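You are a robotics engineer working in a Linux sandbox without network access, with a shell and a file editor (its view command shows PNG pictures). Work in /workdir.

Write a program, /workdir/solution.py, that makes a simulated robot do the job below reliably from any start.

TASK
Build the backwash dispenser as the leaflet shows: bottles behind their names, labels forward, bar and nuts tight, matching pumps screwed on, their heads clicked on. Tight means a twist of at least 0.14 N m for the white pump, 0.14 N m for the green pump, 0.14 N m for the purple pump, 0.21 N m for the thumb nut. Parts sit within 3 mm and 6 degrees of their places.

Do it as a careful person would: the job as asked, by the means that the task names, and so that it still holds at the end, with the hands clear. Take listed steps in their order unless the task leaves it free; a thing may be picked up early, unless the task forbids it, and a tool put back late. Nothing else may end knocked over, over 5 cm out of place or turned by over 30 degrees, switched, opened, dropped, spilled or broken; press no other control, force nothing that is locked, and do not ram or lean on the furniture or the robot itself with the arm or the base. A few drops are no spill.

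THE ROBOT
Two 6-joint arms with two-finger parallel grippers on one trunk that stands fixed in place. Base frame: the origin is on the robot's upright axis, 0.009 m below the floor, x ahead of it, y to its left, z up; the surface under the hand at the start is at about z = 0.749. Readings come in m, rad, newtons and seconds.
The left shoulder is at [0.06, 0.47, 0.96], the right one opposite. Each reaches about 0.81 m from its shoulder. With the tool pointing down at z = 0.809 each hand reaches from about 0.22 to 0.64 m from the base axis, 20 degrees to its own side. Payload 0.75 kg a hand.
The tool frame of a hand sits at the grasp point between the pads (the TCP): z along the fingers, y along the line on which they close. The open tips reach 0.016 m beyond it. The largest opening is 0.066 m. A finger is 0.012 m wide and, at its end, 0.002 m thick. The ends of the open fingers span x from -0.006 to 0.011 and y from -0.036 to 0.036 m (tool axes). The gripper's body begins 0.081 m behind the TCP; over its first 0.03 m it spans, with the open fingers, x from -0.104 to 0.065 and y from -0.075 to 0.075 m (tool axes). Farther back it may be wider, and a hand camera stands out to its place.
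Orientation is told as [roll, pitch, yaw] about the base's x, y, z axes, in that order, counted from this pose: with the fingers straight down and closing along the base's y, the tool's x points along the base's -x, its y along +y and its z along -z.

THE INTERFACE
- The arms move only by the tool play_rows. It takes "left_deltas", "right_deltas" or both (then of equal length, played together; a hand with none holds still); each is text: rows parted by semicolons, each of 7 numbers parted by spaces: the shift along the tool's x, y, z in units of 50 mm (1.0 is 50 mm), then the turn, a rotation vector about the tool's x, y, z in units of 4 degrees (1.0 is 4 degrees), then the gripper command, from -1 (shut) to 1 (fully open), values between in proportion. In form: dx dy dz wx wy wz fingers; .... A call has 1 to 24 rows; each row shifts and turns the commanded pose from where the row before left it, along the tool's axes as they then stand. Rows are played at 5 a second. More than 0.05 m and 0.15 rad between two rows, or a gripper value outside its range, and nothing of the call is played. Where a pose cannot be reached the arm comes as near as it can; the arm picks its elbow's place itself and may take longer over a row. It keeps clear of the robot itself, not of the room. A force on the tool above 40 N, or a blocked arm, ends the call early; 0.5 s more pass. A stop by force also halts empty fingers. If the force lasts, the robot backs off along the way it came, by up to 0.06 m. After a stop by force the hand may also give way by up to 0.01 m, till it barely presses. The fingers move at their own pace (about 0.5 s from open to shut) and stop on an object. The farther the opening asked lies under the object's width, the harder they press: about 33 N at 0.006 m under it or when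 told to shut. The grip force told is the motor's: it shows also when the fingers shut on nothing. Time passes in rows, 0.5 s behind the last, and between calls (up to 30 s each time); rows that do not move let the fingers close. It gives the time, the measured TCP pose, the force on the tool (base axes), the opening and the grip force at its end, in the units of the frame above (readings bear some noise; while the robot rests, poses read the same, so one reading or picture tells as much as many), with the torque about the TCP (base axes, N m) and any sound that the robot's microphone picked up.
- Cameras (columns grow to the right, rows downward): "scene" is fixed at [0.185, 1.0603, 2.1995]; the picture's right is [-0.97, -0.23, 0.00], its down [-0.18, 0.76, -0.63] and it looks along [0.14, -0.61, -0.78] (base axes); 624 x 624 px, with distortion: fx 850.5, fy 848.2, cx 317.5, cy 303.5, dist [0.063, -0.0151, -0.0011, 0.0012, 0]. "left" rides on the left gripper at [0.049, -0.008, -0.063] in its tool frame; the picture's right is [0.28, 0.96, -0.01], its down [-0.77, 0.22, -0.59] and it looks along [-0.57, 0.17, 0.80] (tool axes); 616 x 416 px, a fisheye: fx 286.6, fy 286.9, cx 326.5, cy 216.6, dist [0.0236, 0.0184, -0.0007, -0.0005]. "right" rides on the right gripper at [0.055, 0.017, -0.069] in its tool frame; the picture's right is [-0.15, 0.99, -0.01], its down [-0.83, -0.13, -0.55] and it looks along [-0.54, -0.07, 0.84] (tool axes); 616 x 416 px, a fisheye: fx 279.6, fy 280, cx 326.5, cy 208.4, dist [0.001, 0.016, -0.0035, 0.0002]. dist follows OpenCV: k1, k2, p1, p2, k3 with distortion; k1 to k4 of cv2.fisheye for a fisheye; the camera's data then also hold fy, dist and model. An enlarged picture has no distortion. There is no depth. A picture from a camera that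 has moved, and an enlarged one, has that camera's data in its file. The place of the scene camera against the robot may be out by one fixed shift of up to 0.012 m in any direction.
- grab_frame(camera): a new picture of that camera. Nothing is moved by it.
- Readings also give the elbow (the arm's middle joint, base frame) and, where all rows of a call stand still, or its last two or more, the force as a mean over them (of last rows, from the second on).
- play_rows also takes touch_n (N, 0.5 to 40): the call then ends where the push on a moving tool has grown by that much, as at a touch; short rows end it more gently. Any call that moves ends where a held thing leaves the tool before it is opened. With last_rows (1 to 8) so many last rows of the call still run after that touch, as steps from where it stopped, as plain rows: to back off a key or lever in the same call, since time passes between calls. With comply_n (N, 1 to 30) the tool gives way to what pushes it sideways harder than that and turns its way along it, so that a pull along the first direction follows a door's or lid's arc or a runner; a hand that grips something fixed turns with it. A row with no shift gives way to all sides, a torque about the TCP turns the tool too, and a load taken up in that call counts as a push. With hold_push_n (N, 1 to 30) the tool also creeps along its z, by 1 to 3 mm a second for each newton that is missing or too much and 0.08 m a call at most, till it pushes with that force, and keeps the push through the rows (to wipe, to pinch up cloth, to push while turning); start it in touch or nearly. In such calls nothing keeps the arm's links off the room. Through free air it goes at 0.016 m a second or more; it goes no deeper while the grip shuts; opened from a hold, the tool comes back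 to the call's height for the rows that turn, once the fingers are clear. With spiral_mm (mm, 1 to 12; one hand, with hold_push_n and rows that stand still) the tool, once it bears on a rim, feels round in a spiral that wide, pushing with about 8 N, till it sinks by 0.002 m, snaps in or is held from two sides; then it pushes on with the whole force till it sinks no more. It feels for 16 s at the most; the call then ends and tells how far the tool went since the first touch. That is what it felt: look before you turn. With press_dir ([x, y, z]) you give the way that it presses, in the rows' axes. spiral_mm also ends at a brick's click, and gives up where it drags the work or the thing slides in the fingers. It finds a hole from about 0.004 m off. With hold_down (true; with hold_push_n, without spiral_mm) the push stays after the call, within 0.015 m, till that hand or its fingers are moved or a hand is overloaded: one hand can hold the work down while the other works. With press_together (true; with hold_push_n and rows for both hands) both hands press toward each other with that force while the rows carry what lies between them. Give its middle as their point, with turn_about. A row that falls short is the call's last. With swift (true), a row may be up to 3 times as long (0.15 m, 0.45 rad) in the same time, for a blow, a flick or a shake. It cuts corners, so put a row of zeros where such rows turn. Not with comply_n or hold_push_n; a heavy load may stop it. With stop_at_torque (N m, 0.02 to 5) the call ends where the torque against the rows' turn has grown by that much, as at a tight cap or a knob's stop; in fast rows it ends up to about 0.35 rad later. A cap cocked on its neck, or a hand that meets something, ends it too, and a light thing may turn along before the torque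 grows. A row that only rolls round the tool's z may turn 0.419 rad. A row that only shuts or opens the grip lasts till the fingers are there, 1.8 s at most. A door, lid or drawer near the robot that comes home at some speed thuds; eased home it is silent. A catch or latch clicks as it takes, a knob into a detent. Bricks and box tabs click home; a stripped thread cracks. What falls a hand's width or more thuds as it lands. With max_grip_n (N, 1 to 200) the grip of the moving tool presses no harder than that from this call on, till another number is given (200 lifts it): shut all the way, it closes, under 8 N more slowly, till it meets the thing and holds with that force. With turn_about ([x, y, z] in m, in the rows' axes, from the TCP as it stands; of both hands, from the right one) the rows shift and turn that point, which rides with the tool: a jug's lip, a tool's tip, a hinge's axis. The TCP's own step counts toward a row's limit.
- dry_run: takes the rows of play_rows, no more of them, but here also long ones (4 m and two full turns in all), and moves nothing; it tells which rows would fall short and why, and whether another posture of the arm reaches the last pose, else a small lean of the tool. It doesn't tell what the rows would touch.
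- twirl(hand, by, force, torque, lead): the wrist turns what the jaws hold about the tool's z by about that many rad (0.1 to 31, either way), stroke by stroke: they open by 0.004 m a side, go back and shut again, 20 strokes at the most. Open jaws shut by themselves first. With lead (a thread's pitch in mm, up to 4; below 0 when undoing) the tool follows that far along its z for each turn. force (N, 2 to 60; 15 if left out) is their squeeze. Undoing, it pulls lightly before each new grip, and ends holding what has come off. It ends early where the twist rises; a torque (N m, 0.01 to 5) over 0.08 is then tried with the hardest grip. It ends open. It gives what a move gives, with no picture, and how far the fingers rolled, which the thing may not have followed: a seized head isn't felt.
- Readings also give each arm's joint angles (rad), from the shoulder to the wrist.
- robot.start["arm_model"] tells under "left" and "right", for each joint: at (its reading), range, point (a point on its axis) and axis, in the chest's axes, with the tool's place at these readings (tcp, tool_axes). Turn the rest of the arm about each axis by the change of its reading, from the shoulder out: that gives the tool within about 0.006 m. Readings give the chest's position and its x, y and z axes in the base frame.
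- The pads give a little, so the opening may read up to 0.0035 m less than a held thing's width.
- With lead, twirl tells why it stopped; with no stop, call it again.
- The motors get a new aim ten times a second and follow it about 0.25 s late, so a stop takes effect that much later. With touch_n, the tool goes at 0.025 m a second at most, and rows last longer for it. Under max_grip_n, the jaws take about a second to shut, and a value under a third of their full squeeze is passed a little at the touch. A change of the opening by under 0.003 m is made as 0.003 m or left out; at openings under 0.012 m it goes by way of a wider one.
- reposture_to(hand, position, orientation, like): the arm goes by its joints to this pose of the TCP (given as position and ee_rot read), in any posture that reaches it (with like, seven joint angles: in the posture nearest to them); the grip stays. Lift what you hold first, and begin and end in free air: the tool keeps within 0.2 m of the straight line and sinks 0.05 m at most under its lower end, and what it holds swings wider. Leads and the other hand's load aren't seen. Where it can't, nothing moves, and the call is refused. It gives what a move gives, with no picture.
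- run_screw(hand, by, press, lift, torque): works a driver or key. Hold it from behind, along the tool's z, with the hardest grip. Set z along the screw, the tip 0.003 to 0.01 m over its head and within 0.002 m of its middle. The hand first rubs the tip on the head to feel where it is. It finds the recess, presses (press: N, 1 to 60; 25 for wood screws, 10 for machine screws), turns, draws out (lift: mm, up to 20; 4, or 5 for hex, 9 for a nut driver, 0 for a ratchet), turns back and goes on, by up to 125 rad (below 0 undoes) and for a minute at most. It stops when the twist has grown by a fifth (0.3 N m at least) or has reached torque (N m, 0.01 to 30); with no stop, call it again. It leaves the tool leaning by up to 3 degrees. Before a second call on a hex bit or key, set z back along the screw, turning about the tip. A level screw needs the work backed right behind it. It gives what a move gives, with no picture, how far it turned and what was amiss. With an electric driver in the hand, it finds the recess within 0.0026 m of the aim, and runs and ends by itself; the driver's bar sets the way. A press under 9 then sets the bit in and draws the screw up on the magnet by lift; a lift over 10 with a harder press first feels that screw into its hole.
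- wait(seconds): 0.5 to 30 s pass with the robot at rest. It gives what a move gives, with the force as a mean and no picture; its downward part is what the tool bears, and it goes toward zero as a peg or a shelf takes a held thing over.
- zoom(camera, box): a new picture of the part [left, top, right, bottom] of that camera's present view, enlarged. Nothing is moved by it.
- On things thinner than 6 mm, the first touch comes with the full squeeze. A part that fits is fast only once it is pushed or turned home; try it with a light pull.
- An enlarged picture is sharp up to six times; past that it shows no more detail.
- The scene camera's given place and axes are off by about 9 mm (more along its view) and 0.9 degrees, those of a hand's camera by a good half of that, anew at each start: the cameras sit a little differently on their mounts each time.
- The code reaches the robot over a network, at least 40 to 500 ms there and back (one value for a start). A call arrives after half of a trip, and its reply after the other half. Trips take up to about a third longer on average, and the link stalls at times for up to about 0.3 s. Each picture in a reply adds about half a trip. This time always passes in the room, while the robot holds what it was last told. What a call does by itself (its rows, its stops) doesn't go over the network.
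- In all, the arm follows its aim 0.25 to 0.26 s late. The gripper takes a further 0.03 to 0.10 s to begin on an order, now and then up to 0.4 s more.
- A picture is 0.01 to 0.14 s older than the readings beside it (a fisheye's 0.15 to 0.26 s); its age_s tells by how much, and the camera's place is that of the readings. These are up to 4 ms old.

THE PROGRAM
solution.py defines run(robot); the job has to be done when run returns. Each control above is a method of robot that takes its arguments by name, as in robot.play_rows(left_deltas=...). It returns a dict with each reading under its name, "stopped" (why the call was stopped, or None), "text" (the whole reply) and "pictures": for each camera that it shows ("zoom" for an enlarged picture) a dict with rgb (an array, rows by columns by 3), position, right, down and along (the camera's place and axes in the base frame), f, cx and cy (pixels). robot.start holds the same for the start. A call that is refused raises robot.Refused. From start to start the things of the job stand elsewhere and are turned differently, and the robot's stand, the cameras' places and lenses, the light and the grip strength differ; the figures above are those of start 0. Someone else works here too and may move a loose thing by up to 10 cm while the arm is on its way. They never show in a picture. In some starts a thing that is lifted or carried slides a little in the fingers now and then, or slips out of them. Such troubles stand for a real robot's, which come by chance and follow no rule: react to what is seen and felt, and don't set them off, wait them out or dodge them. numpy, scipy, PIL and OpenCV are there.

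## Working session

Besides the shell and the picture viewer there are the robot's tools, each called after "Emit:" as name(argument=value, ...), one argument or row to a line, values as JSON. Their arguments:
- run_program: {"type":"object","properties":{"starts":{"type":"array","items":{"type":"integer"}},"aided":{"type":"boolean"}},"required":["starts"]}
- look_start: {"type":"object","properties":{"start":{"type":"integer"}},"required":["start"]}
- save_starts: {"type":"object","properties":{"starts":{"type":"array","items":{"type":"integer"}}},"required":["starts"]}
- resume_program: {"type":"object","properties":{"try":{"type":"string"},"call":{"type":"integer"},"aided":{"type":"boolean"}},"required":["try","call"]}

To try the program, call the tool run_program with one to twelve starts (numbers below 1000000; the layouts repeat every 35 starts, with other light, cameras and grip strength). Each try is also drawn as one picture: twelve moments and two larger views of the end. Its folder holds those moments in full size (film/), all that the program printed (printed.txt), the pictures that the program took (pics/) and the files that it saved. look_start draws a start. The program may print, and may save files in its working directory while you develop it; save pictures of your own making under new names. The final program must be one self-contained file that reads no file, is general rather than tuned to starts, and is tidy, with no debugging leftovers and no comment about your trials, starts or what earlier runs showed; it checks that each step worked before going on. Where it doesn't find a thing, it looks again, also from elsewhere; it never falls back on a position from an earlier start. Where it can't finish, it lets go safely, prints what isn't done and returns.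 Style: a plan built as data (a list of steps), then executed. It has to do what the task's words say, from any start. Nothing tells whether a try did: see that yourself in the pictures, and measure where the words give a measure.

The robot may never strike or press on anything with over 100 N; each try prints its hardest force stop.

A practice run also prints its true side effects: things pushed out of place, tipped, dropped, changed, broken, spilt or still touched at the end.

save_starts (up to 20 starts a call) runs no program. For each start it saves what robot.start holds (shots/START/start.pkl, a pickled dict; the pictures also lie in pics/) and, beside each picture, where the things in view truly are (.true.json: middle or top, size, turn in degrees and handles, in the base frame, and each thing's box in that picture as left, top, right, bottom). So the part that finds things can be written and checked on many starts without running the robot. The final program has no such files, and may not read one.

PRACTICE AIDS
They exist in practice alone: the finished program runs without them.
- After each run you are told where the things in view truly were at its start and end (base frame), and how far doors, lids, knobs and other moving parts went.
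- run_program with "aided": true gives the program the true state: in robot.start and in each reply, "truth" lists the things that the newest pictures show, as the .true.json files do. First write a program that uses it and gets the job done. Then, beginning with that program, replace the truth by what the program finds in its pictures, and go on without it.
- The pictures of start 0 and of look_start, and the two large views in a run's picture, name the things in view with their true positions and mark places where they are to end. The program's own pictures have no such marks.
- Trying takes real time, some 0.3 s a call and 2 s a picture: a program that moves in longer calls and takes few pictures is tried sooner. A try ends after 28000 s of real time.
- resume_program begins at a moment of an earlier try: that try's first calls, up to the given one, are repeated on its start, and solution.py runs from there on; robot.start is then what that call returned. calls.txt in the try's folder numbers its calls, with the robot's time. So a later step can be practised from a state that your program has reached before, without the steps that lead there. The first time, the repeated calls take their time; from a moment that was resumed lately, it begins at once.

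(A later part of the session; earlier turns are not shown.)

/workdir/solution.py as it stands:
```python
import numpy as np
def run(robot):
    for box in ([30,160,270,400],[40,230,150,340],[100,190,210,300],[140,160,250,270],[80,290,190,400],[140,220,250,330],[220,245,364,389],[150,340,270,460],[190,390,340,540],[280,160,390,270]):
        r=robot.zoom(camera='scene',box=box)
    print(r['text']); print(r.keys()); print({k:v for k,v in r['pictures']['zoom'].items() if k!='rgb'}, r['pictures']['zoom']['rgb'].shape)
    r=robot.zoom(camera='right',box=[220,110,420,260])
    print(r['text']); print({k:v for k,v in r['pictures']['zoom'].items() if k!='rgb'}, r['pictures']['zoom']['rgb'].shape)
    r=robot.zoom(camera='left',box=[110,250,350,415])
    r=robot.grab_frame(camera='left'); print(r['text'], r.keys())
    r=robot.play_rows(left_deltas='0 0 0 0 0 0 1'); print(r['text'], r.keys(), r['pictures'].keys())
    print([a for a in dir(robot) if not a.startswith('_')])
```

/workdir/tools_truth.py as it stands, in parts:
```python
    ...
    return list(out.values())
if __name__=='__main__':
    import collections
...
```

```bash
cd /workdir && ls -R runs/003_start0 | head -70; cat runs/003_start0/calls.txt; cat > mont.py <<'EOF'
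import sys,cv2,numpy as np
def mont(files,out,cols=3,w=None):
    ims=[cv2.imread(f) if isinstance(f,str) else f for f in files]
    if w: ims=[cv2.resize(i,(w,int(i.shape[0]*w/i.shape[1])),interpolation=cv2.INTER_AREA) for i in ims]
    H=max(i.shape[0] for i in ims);W=max(i.shape[1] for i in ims)
    rows=(len(ims)+cols-1)//cols
    M=np.zeros((rows*H,cols*W,3),np.uint8)
    for k,i in enumerate(ims):
        y,x=(k//cols)*H,(k%cols)*W
        M[y:y+i.shape[0],x:x+i.shape[1]]=i
        if isinstance(files[k],str):
            cv2.putText(M,'/'.join(files[k].split('/')[-3:]).replace('/pics','')[-34:],(x+4,y+14),0,0.45,(0,255,255),1)
    cv2.imwrite(out,M)
if __name__=='__main__':
    out,cols,w=sys.argv[1],int(sys.argv[2]),int(sys.argv[3])
    mont(sys.argv[4:],out,cols,w or None)
EOF
mkdir -p v; python3 mont.py v/a.png 3 0 $(ls runs/003_start0/pics/*zoom*.png | head -6);  python3 mont.py v/b.png 3 0 $(ls runs/003_start0/pics/*zoom*.png | tail -6)
```

```text
runs/003_start0:
calls.txt
film
film.png
pics
printed.txt
solution.py

runs/003_start0/film:
00_0s.png
01_0s.png
02_0s.png
03_5s.png
04_5s.png
05_5s.png
06_5s.png
07_5s.png
08_5s.png
09_5s.png
10_5s.png
11_5s.png

runs/003_start0/pics:
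000_left.json
000_left.png
000_right.json
000_right.png
000_scene.json
000_scene.png
001_zoom.json
001_zoom.png
002_zoom.json
002_zoom.png
003_zoom.json
003_zoom.png
004_zoom.json
004_zoom.png
005_zoom.json
005_zoom.png
006_zoom.json
006_zoom.png
007_zoom.json
007_zoom.png
008_zoom.json
008_zoom.png
009_zoom.json
009_zoom.png
010_zoom.json
010_zoom.png
011_zoom.json
011_zoom.png
012_zoom.json
012_zoom.png
013_left.json
013_left.png
1 0.1 s zoom
2 0.5 s zoom
3 0.9 s zoom
4 1.2 s zoom
5 1.6 s zoom
6 1.9 s zoom
7 2.2 s zoom
8 2.6 s zoom
9 2.9 s zoom
10 3.3 s zoom
11 3.6 s zoom
12 4.0 s zoom
13 4.3 s grab_frame
14 5.4 s play_rows
```

View /workdir/v/a.png

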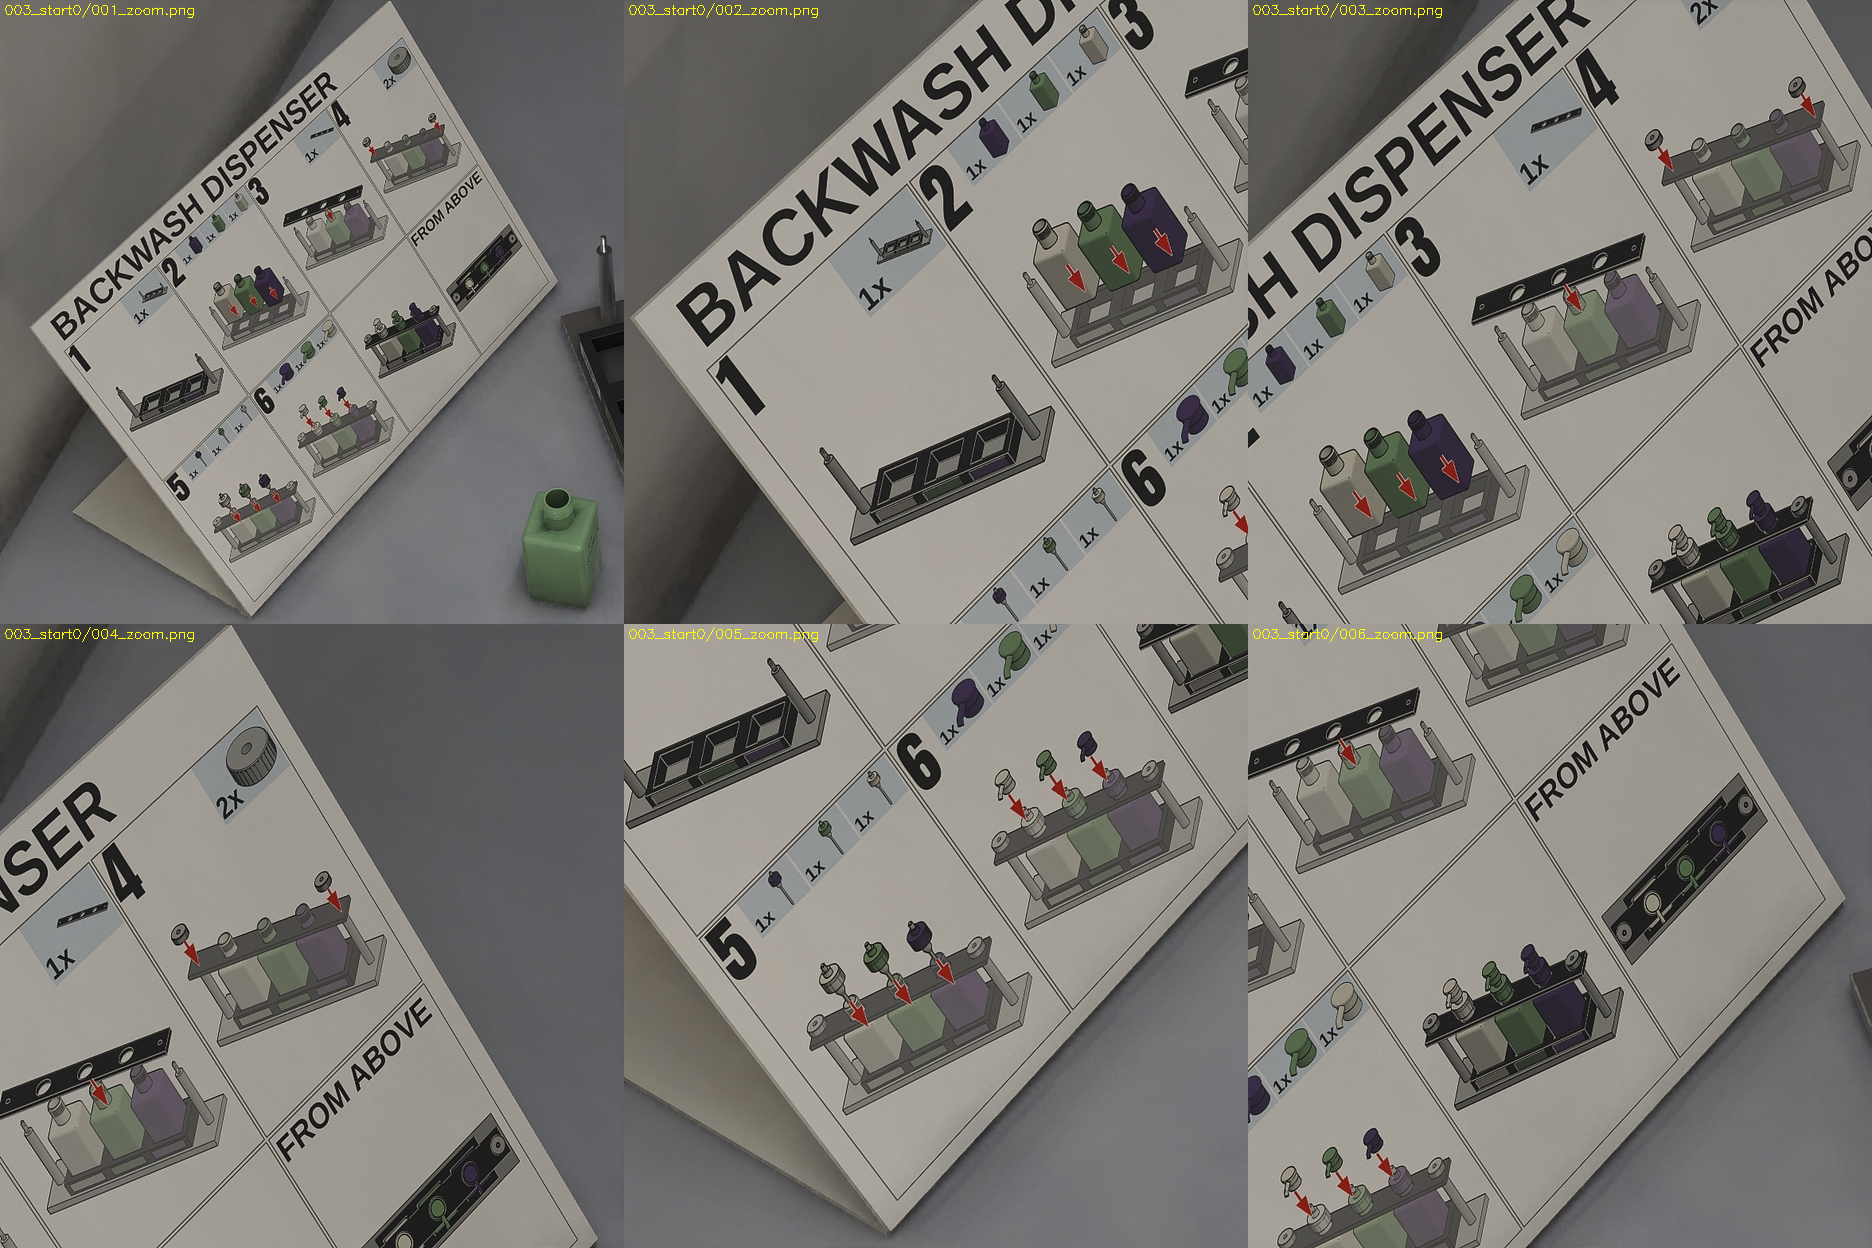

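View /workdir/v/b.png

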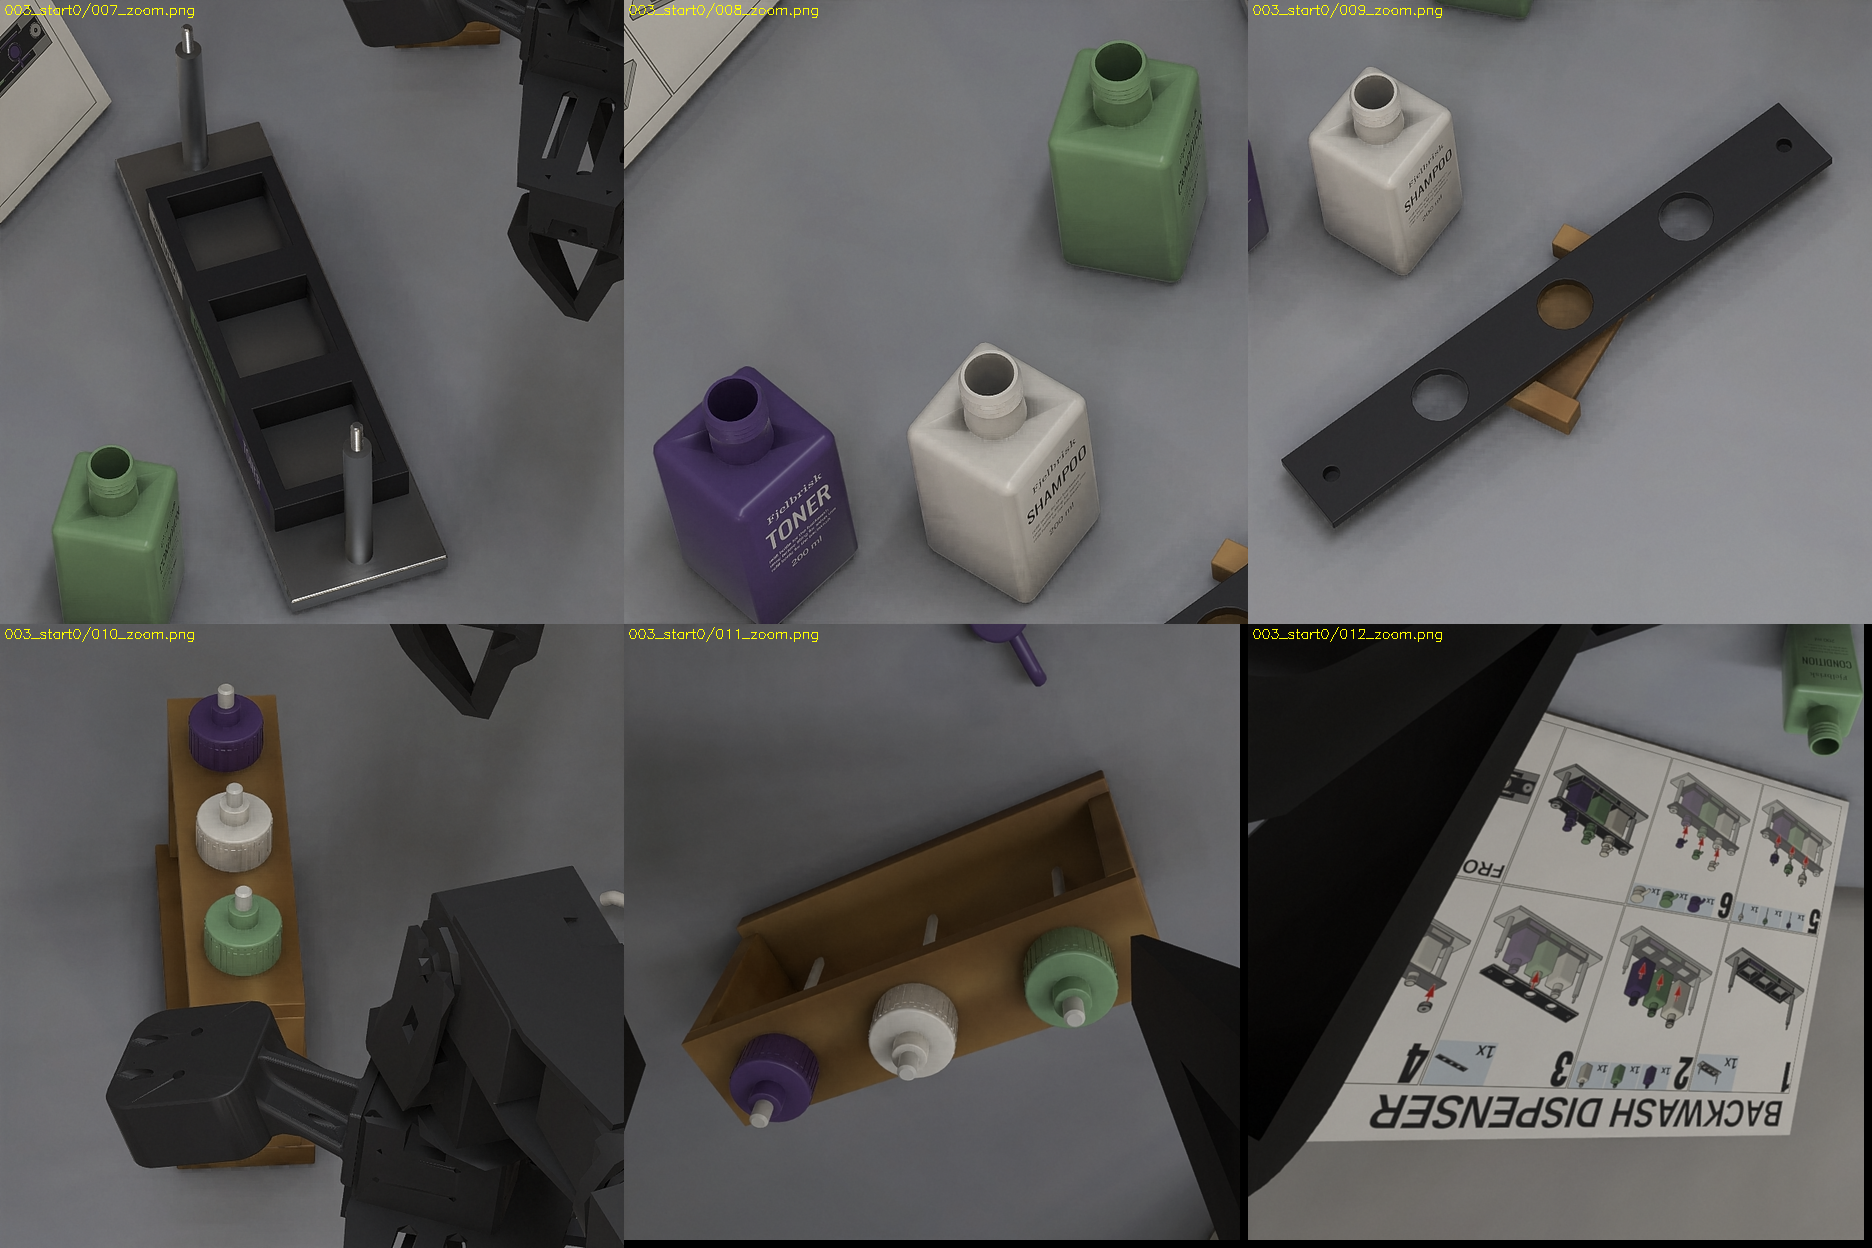

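```bash
cd /workdir && python3 mont.py v/a.png 4 480 $(for s in $(seq 1 12); do echo shots/$s/pics/000_scene.png; done);  python3 mont.py v/b.png 6 320 $(for s in $(seq 13 34); do echo shots/$s/pics/000_scene.png; done); python3 -c "
import pickle,numpy as np
np.set_printoptions(precision=3,suppress=True,linewidth=200)
from scipy.spatial.transform import Rotation as R
for s in range(35):
    d=pickle.load(open(f'shots/{s}/start.pkl','rb'))
    p=d['pictures']['scene']
    o=[s,p['position'],p['along'],p['f'],p['rgb'].shape[:2]]
    for h in ('left','right'):
        T=R.from_euler('xyz',d[h+'_ee_rot']).as_matrix()@np.diag([-1,1,-1])
        q=d['pictures'][h]
        o+=[T.T@(q['position']-d[h+'_position']),T.T@q['along'],q['f']]
    print(*o)
"
```

```text
0 [0.185 1.06  2.2  ] [ 0.143 -0.609 -0.78 ] 850.5 (624, 624) [ 0.048 -0.008 -0.064] [-0.569  0.172  0.804] 286.6 [ 0.055  0.016 -0.069] [-0.54  -0.073  0.839] 279.6
1 [-0.     0.829  2.271] [ 0.263 -0.512 -0.818] 833.8 (624, 624) [ 0.052 -0.012 -0.065] [-0.587  0.111  0.802] 302.3 [ 0.054  0.016 -0.066] [-0.64  -0.114  0.76 ] 267.3
2 [ 0.406 -0.759  1.488] [ 0.031  0.696 -0.717] 577.3 (624, 624) [ 0.05  -0.018 -0.069] [-0.561  0.118  0.82 ] 296.8 [ 0.05   0.006 -0.065] [-0.524 -0.145  0.839] 298.4
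3 [-0.046  0.549  1.92 ] [ 0.417 -0.413 -0.81 ] 812.8 (624, 624) [ 0.044 -0.014 -0.066] [-0.638  0.135  0.758] 303.0 [ 0.047  0.012 -0.066] [-0.647 -0.135  0.751] 280.5
4 [0.163 0.814 1.404] [ 0.309 -0.727 -0.613] 603.2 (624, 624) [ 0.051 -0.007 -0.07 ] [-0.592  0.225  0.774] 289.4 [ 0.05   0.009 -0.063] [-0.569 -0.119  0.814] 291.4
5 [0.422 0.807 1.404] [ 0.099 -0.791 -0.604] 547.6 (624, 624) [ 0.049 -0.019 -0.067] [-0.563  0.116  0.818] 303.6 [ 0.044  0.011 -0.064] [-0.592 -0.223  0.774] 304.7
6 [-0.124 -0.427  1.644] [ 0.44   0.327 -0.837] 583.9 (624, 624) [ 0.055 -0.012 -0.068] [-0.534  0.16   0.83 ] 284.3 [ 0.05   0.018 -0.069] [-0.593 -0.123  0.796] 283.5
7 [-0.227 -0.35   1.591] [ 0.52   0.335 -0.786] 631.5 (624, 624) [ 0.047 -0.012 -0.069] [-0.571  0.09   0.816] 305.9 [ 0.051  0.012 -0.065] [-0.563 -0.195  0.803] 304.0
8 [0.188 0.821 1.734] [ 0.226 -0.702 -0.675] 793.0 (624, 624) [ 0.045 -0.011 -0.065] [-0.638  0.145  0.756] 293.5 [ 0.046  0.006 -0.065] [-0.587 -0.174  0.791] 267.0
9 [0.262 0.842 1.378] [ 0.28  -0.745 -0.606] 567.3 (624, 624) [ 0.051 -0.011 -0.068] [-0.507  0.14   0.85 ] 280.8 [ 0.053  0.013 -0.068] [-0.556 -0.152  0.817] 311.2
10 [ 0.023 -1.401  1.843] [ 0.206  0.791 -0.576] 867.6 (624, 624) [ 0.057 -0.009 -0.071] [-0.623  0.179  0.762] 307.0 [ 0.048  0.014 -0.063] [-0.59  -0.099  0.802] 286.5
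11 [-0.217 -1.063  2.049] [ 0.433  0.587 -0.684] 859.0 (624, 624) [ 0.049 -0.011 -0.065] [-0.542  0.135  0.829] 277.1 [ 0.043  0.017 -0.063] [-0.585 -0.127  0.801] 297.5
12 [0.271 0.369 1.792] [ 0.163 -0.3   -0.94 ] 577.1 (624, 624) [ 0.044 -0.014 -0.068] [-0.508  0.201  0.837] 301.3 [ 0.054  0.012 -0.068] [-0.62  -0.185  0.763] 288.7
13 [-0.11  -1.086  2.029] [ 0.397  0.593 -0.701] 842.1 (624, 624) [ 0.044 -0.014 -0.067] [-0.587  0.198  0.785] 312.7 [ 0.053  0.015 -0.069] [-0.617 -0.098  0.781] 304.1
14 [-0.49   0.821  2.122] [ 0.517 -0.411 -0.75 ] 876.3 (624, 624) [ 0.052 -0.018 -0.067] [-0.517  0.117  0.848] 287.7 [ 0.051  0.01  -0.066] [-0.602 -0.164  0.781] 302.1
15 [ 0.346 -0.453  1.687] [ 0.174  0.519 -0.837] 615.1 (624, 624) [ 0.051 -0.019 -0.066] [-0.592  0.21   0.778] 311.1 [ 0.054  0.012 -0.065] [-0.56  -0.08   0.825] 307.7
16 [-0.082 -1.759  2.244] [ 0.216  0.735 -0.643] 859.0 (624, 624) [ 0.046 -0.011 -0.065] [-0.58   0.149  0.801] 295.5 [ 0.047  0.008 -0.064] [-0.614 -0.139  0.777] 311.1
17 [0.303 0.686 1.5  ] [ 0.226 -0.696 -0.682] 558.5 (624, 624) [ 0.052 -0.017 -0.068] [-0.586  0.12   0.801] 303.1 [ 0.056  0.013 -0.067] [-0.547 -0.179  0.818] 290.5
18 [ 0.32  -0.822  1.526] [ 0.122  0.682 -0.721] 659.3 (624, 624) [ 0.049 -0.016 -0.065] [-0.631  0.136  0.764] 317.6 [ 0.049  0.014 -0.064] [-0.534 -0.123  0.836] 314.5
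19 [ 0.374 -0.819  1.42 ] [ 0.102  0.797 -0.595] 712.1 (624, 624) [ 0.048 -0.006 -0.065] [-0.604  0.096  0.791] 300.0 [ 0.05   0.008 -0.067] [-0.525 -0.092  0.846] 310.0
20 [0.167 0.653 1.482] [ 0.311 -0.645 -0.698] 537.0 (624, 624) [ 0.048 -0.006 -0.066] [-0.573  0.125  0.81 ] 308.3 [ 0.058  0.011 -0.069] [-0.593 -0.121  0.796] 290.1
21 [ 0.049 -0.093  1.773] [ 0.348  0.057 -0.936] 552.1 (624, 624) [ 0.048 -0.019 -0.066] [-0.546  0.107  0.831] 284.1 [ 0.05   0.012 -0.069] [-0.534 -0.133  0.835] 277.9
22 [-0.194  0.777  2.213] [ 0.344 -0.532 -0.774] 850.5 (624, 624) [ 0.05  -0.019 -0.068] [-0.629  0.183  0.755] 289.6 [ 0.051  0.006 -0.064] [-0.54  -0.185  0.821] 295.7
23 [0.34  1.045 1.62 ] [ 0.06  -0.791 -0.609] 786.1 (624, 624) [ 0.051 -0.015 -0.069] [-0.581  0.153  0.799] 289.9 [ 0.049  0.012 -0.064] [-0.558 -0.128  0.82 ] 305.7
24 [-0.195  0.737  1.805] [ 0.481 -0.516 -0.708] 767.4 (624, 624) [ 0.047 -0.01  -0.067] [-0.571  0.122  0.812] 291.5 [ 0.051  0.007 -0.067] [-0.574 -0.213  0.79 ] 278.3
25 [ 0.026 -0.908  1.775] [ 0.388  0.588 -0.71 ] 783.4 (624, 624) [ 0.051 -0.02  -0.07 ] [-0.623  0.146  0.769] 306.2 [ 0.05   0.017 -0.068] [-0.514 -0.196  0.835] 288.2
26 [-0.041  0.61   1.905] [ 0.27  -0.54  -0.797] 737.3 (624, 624) [ 0.053 -0.014 -0.067] [-0.614  0.208  0.762] 296.2 [ 0.052  0.008 -0.063] [-0.621 -0.127  0.774] 284.5
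27 [ 0.158 -0.36   1.704] [ 0.368  0.319 -0.874] 633.8 (624, 624) [ 0.045 -0.012 -0.064] [-0.564  0.213  0.798] 277.4 [ 0.048  0.013 -0.067] [-0.589 -0.189  0.785] 285.8
28 [0.323 0.714 1.42 ] [ 0.178 -0.773 -0.609] 625.0 (624, 624) [ 0.05  -0.009 -0.069] [-0.631  0.099  0.769] 287.0 [ 0.048  0.013 -0.068] [-0.545 -0.087  0.834] 293.4
29 [-0.223  0.937  2.161] [ 0.368 -0.553 -0.748] 833.8 (624, 624) [ 0.054 -0.008 -0.067] [-0.53   0.2    0.824] 292.4 [ 0.051  0.007 -0.067] [-0.625 -0.198  0.755] 284.9
30 [ 0.317 -0.717  1.429] [ 0.138  0.743 -0.655] 618.7 (624, 624) [ 0.046 -0.013 -0.066] [-0.523  0.103  0.846] 304.4 [ 0.049  0.017 -0.064] [-0.584 -0.107  0.805] 285.7
31 [ 0.441 -1.172  1.912] [ 0.048  0.744 -0.667] 859.0 (624, 624) [ 0.051 -0.008 -0.065] [-0.625  0.206  0.753] 309.1 [ 0.046  0.008 -0.064] [-0.57  -0.148  0.808] 302.0
32 [ 0.333 -0.699  1.512] [ 0.186  0.68  -0.709] 549.4 (624, 624) [ 0.051 -0.008 -0.067] [-0.634  0.188  0.75 ] 289.6 [ 0.052  0.013 -0.068] [-0.601 -0.117  0.79 ] 274.3
33 [ 0.281 -0.711  1.476] [ 0.1    0.709 -0.698] 532.8 (624, 624) [ 0.048 -0.015 -0.065] [-0.546  0.132  0.827] 300.7 [ 0.05   0.016 -0.066] [-0.536 -0.132  0.834] 271.6
34 [0.327 0.775 1.441] [ 0.175 -0.77  -0.613] 619.8 (624, 624) [ 0.049 -0.015 -0.065] [-0.578  0.133  0.805] 270.2 [ 0.049  0.018 -0.069] [-0.62  -0.161  0.768] 284.5
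```

View /workdir/v/a.png

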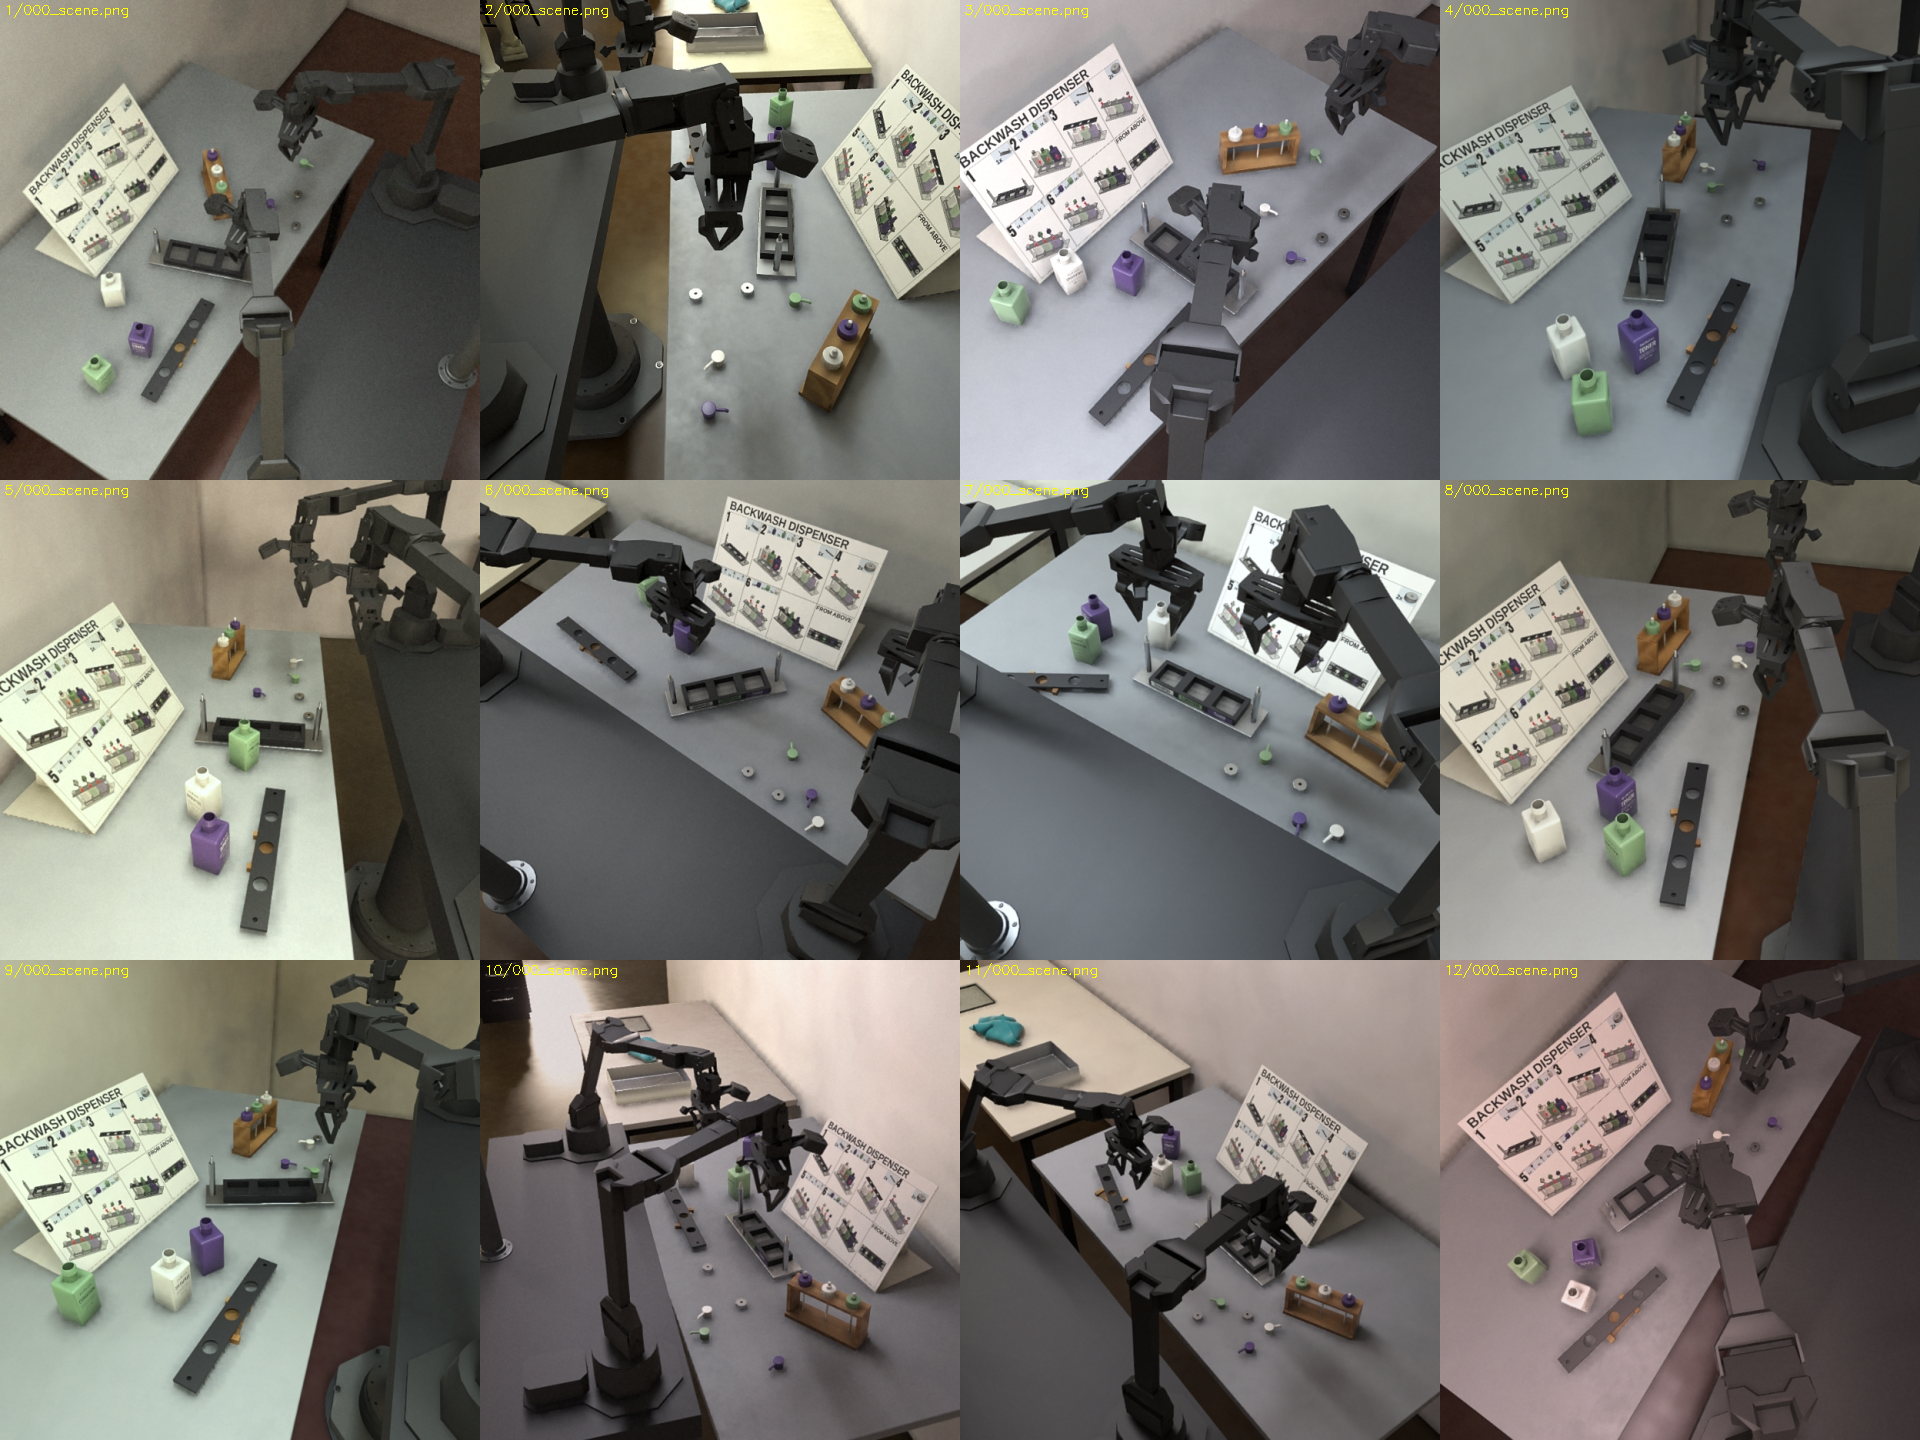

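View /workdir/v/b.png

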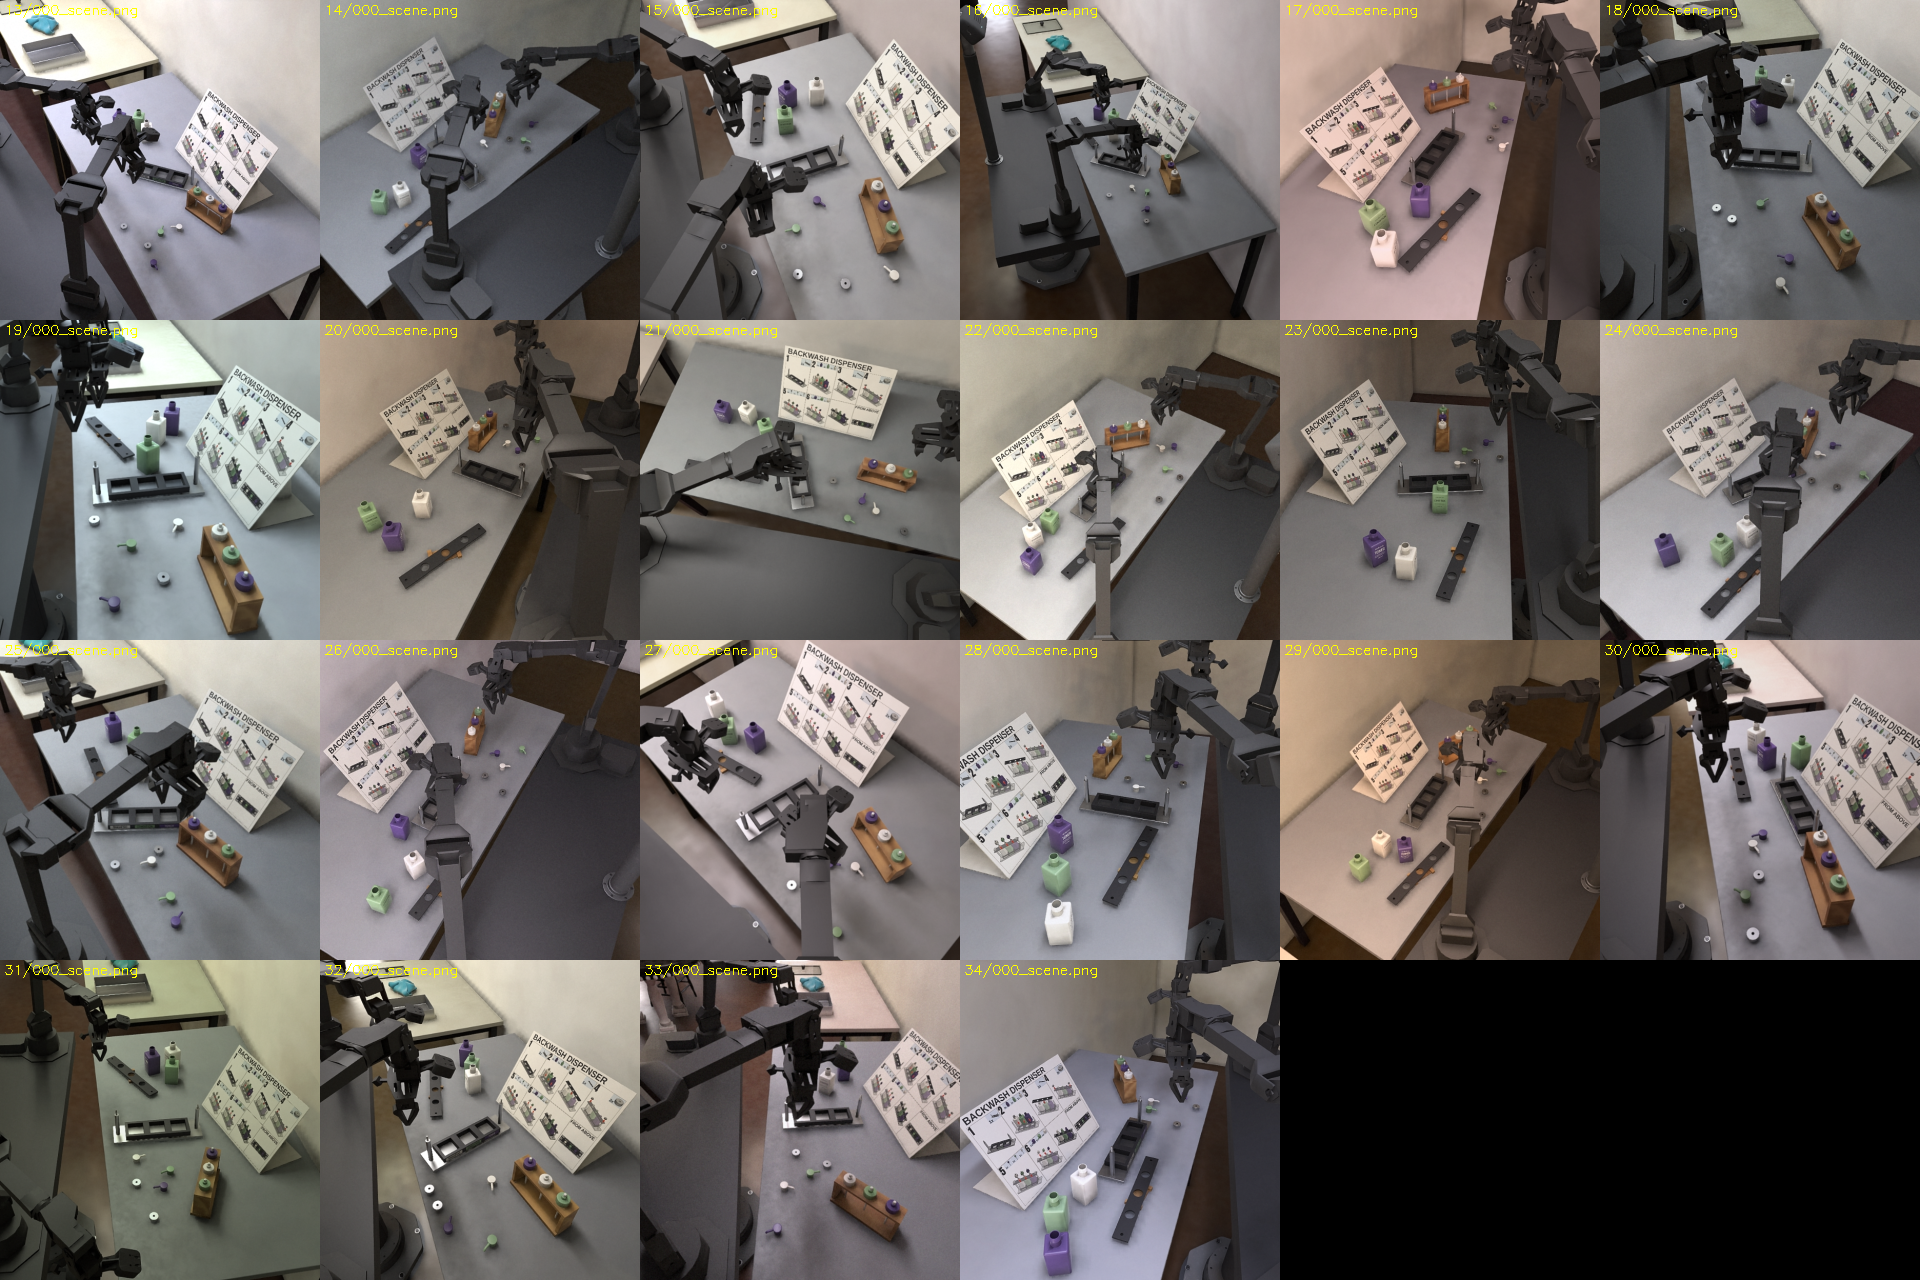

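```bash
cd /workdir && mkdir -p exp && cat > exp/common.py <<'EOF'
import numpy as np, pickle, time
from scipy.spatial.transform import Rotation as Rot
np.set_printoptions(precision=4,suppress=True,linewidth=200)
DOWN=np.diag([-1.,1,-1])
J=[0,1,3,4,5,6]
def rv(v): return Rot.from_rotvec(v).as_matrix()
def lg(R): return Rot.from_matrix(R).as_rotvec()
def pose(r,h):
    return np.array(r[h+'_position']),Rot.from_euler('xyz',r[h+'_ee_rot']).as_matrix()@DOWN
class Kin:
    def __init__(s,start,h):
        m=start['arm_model'][h]
        s.at=np.array(m['at'])[J]; s.pt=np.array(m['point'])[J]+[0,0,.96]; s.ax=np.array(m['axis'])[J]
        s.ax/=np.linalg.norm(s.ax,axis=1)[:,None]
        s.p=np.array(m['tcp'])+[0,0,.96]; s.R=Rot.from_matrix(np.array(m['tool_axes']).T).as_matrix(); s.rng=np.array(m['range'])[J]
    def fk(s,q,jac=False):
        R=np.eye(3);t=np.zeros(3);A=[];P=[]
        for i in range(6):
            A.append(R@s.ax[i]);P.append(R@s.pt[i]+t)
            r=rv(s.ax[i]*(q[i]-s.at[i])); t=t+R@(s.pt[i]-r@s.pt[i]); R=R@r
        p=R@s.p+t
        if jac:
            A=np.array(A);P=np.array(P)
            return p,R@s.R,np.vstack([np.cross(A,p-P).T,A.T]),A,P
        return p,R@s.R
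    def ik(s,p,R,q):
        q=np.array(q,float)
        for _ in range(50):
            a,B,Jm,_,_=s.fk(q,True); e=np.r_[p-a,lg(R@B.T)]
            if np.abs(e).max()<1e-7:break
            d=np.linalg.solve(Jm.T@Jm+1e-6*np.eye(6),Jm.T@e); q+=d*min(1,.3/np.abs(d).max())
        return q
def rows_to(p0,R0,poses,g):
    out=[]
    for p,R in poses:
        out.append(' '.join('%.5f'%v for v in np.r_[R0.T@(p-p0)/.05,np.degrees(lg(R0.T@R))/4,g])); p0,R0=p,R
    return out
EOF
cat exp/common.py > solution.py; cat >> solution.py <<'EOF'
def run(robot):
    h='left'; K=Kin(robot.start,h); r=robot.start
    cp,cR=pose(r,h); q=np.array(r[h+'_joint angles'])[J]
    print(K.fk(q)[0]-cp, lg(K.fk(q)[1]@cR.T))
    log=[]
    def go(p,R,n,**kw):
        nonlocal cp,cR
        ps=[(cp+(p-cp)*k/n,cR@rv(lg(cR.T@R)*k/n)) for k in range(1,n+1)]
        t0=time.time()
        r=robot.play_rows(**{h+'_deltas':';'.join(rows_to(cp,cR,ps,1))},**kw)
        cp,cR=p,R
        mp,mR=pose(r,h); q=np.array(r[h+'_joint angles'])[J]
        qc=K.ik(cp,cR,q)
        print('%.1f %.1f'%(r['t'],time.time()-t0),np.round(cp,3),'e',np.round((mp-cp)*1e3,1),'dq',np.round((q-qc)*1e3),'fk',np.round((K.fk(q)[0]-mp)*1e3,1),np.round(lg(K.fk(q)[1]@mR.T)*1e3),r[h+'_contact_force'],r['stopped'])
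        log.append((cp,cR,r))
        return r
    go(cp,cR,1); go(cp,cR,1)
    go(np.array([.45,.2,1.0]),DOWN,8)
    go(cp,cR,1); go(cp,cR,1); go(cp,cR,5)
    for d in ([1,0,0],[0,1,0],[0,0,-1]):
        for k in range(4): go(cp+np.array(d)*.003,cR,1)
        for k in range(6): go(cp-np.array(d)*.003,cR,1)
    r=go(np.array([.5,-.05,1.0]),DOWN,8)
    print(r['text'])
    r=go(np.array([.5,-.05,1.05]),DOWN,4)
    r=go(np.array([.5,-.05,.98]),DOWN,4)
    r=go(np.array([.3,.4,1.0]),DOWN,12)
    r=go(np.array([.3,.4,1.05]),DOWN,4)
    r=go(np.array([.3,.4,.98]),DOWN,4)
    print(robot.dry_run(left_deltas='-10 0 0 0 0 0 1'))
    pickle.dump(log,open('log.pkl','wb'))
EOF
```

```text
(no output)
```

Emit:
run_program(
  starts=[0],
)

```text
start 0: the program ran to its end; ended at 47 s after 43 calls; force stops 0; side effects: none; picture: runs/004_start0/film.png
truly, at the start (base frame, m): dispenser base middle [0.518, 0.0, 0.806], turned 124.0 degrees; white shampoo bottle middle [0.553, 0.294, 0.804], turned -109.0 degrees; green conditioner bottle middle [0.549, 0.153, 0.804], turned -88.0 degrees; purple toner bottle middle [0.638, 0.326, 0.804], turned -117.0 degrees; locking bar middle [0.46, 0.327, 0.765], turned 54.0 degrees; white pump middle [0.511, -0.311, 0.82], turned -93.0 degrees; white pump head middle [0.353, -0.396, 0.759], turned 76.0 degrees; green pump middle [0.494, -0.256, 0.82], turned -64.0 degrees; green pump head middle [0.293, -0.324, 0.759], turned -60.0 degrees; purple pump middle [0.529, -0.367, 0.82], turned -136.0 degrees; purple pump head middle [0.4, -0.267, 0.759], turned 116.0 degrees; thumb nut middle [0.314, -0.141, 0.756], turned -51.0 degrees; thumb nut middle [0.299, -0.248, 0.756], turned 93.0 degrees; pump stand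 middle [0.511, -0.311, 0.796], turned -73.0 degrees; bar rest middle [0.459, 0.333, 0.756], turned -104.0 degrees
truly, at the end (base frame, m): dispenser base middle [0.518, 0.0, 0.806], turned 124.0 degrees; white shampoo bottle middle [0.553, 0.294, 0.804], turned -109.0 degrees; green conditioner bottle middle [0.549, 0.153, 0.804], turned -88.0 degrees; purple toner bottle middle [0.638, 0.326, 0.804], turned -117.0 degrees; locking bar middle [0.46, 0.327, 0.765], turned 54.0 degrees; white pump middle [0.511, -0.311, 0.82], turned -93.0 degrees; white pump head middle [0.353, -0.396, 0.759], turned 76.0 degrees; green pump middle [0.494, -0.256, 0.82], turned -64.0 degrees; green pump head middle [0.293, -0.324, 0.759], turned -60.0 degrees; purple pump middle [0.529, -0.367, 0.82], turned -136.0 degrees; purple pump head middle [0.4, -0.267, 0.759], turned 116.0 degrees; thumb nut middle [0.314, -0.141, 0.756], turned -51.0 degrees; thumb nut middle [0.299, -0.248, 0.756], turned 93.0 degrees; pump stand middle [0.511, -0.311, 0.796], turned -73.0 degrees; bar rest middle [0.459, 0.333, 0.756], turned -104.0 degrees
 ] e [-1.5  1.1  1.1] dq [-3. -6.  7.  6.  0. -4.] fk [ 0.   0.2 -0.4] [1. 1. 1.] [-9.6, 6.4, -4.1] None
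35.1 0.4 [0.444 0.194 1.003] e [-1.4  0.7  1.4] dq [-2. -6.  7.  6. -1. -4.] fk [ 0.1 -0.1 -0.7] [ 2. -0.  0.] [-9.1, 7.0, -5.1] None
36.1 0.4 [0.444 0.194 1.006] e [-1.3  0.6  1.6] dq [-3. -6.  5.  6. -0. -4.] fk [ 0.3  0.3 -0.6] [2. 2. 1.] [-9.6, 7.0, -5.2] None
37.7 0.7 [ 0.5  -0.05  1.  ] e [-31.5 146.3   4.1] dq [-125.  -74.   -0.    6.   75. -126.] fk [-0.7 -0.3 -0. ] [0. 2. 0.] [-9.0, 7.8, -2.8] None
t: 37.7
left_position: [0.4685, 0.0963, 1.0041]
left_ee_rot: [-0.004, 0.003, -0.004]
left_contact_force: [-9.0, 7.8, -2.8]
left_wrist_torque: [-0.18, -0.13, -0.01]
left_gripper_width: 0.0659
left_grasp_force: 0.1
left_joint angles: [0.74, 0.906, 0.0, 0.305, 0.007, 1.932, 0.738]
left_elbow: [0.262, 0.2862, 1.0979]
left hand out of reach, approached as far as the arm can: row 4 (row 4: the arm is stretched; short by 0.023 m and 0.0 rad)
right_position: [0.407, -0.2827, 1.0095]
right_ee_rot: [-0.002, 0.012, 0.0]
right_contact_force: [-0.5, -0.5, -0.1]
right_wrist_torque: [-0.04, -0.01, 0.02]
right_gripper_width: 0.0659
right_grasp_force: 0.0
right_joint angles: [0.492, 0.134, 0.0, 1.571, 0.005, 1.449, 0.492]
right_elbow: [0.147, -0.4228, 1.2491]
left joints allow a turn about the tool's z of: [3.665, -2.269]
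chest position: [-0.0001, -0.0002, 0.96]
chest axes: [[1.0, 0.0, 0.0], [0.0, 1.0, 0.0], [0.0, 0.0, 1.0]]
38.6 0.4 [ 0.5  -0.05  1.05] e [-32.9 146.4 -39.5] dq [-123.  -24.    0.    6.   17. -122.] fk [ 0.3 -0.   0.6] [-3. -2.  0.] [-1.8, 2.7, -0.1] None
40.2 1.0 [ 0.5  -0.05  0.98] e [-30.9 144.5 -55.6] dq [-126. -271.  600.    4. -308. -127.] fk [0.5 0.3 0.3] [ 1. -2.  1.] [15.5, -13.5, 2.2] None
43.3 1.4 [0.3 0.4 1. ] e [-32.7 142.  -46.8] dq [-637.  -53.  207.   19. -145. -648.] fk [-0.4  0.5 -0.1] [ 1. -0.  1.] [7.9, 3.0, 1.1] None
44.9 0.6 [0.3  0.4  1.05] e [-36.6 143.1 -51.9] dq [-647.  -77.  236.   21. -132. -655.] fk [-0.2 -0.3 -0.1] [-1.  1. -0.] [2.0, -1.5, -6.6] None
46.4 1.0 [0.3  0.4  0.98] e [-35.9 144.5 -38. ] dq [-652.  -74.  196.   21. -132. -658.] fk [ 0.1  0.2 -0.2] [0. 0. 1.] [0.4, 0.4, 4.3] None
{'stopped': None, 'text': 'left hand would fall short: row 1 (row 1: the arm is stretched; short by 0.131 m and 0.0 rad; no clear posture reaches the last pose from here)', 'left hand would fall short': 'row 1 (row 1: the arm is stretched; short by 0.131 m and 0.0 rad; no clear posture reaches the last pose from here)', 'pictures': {}}
```

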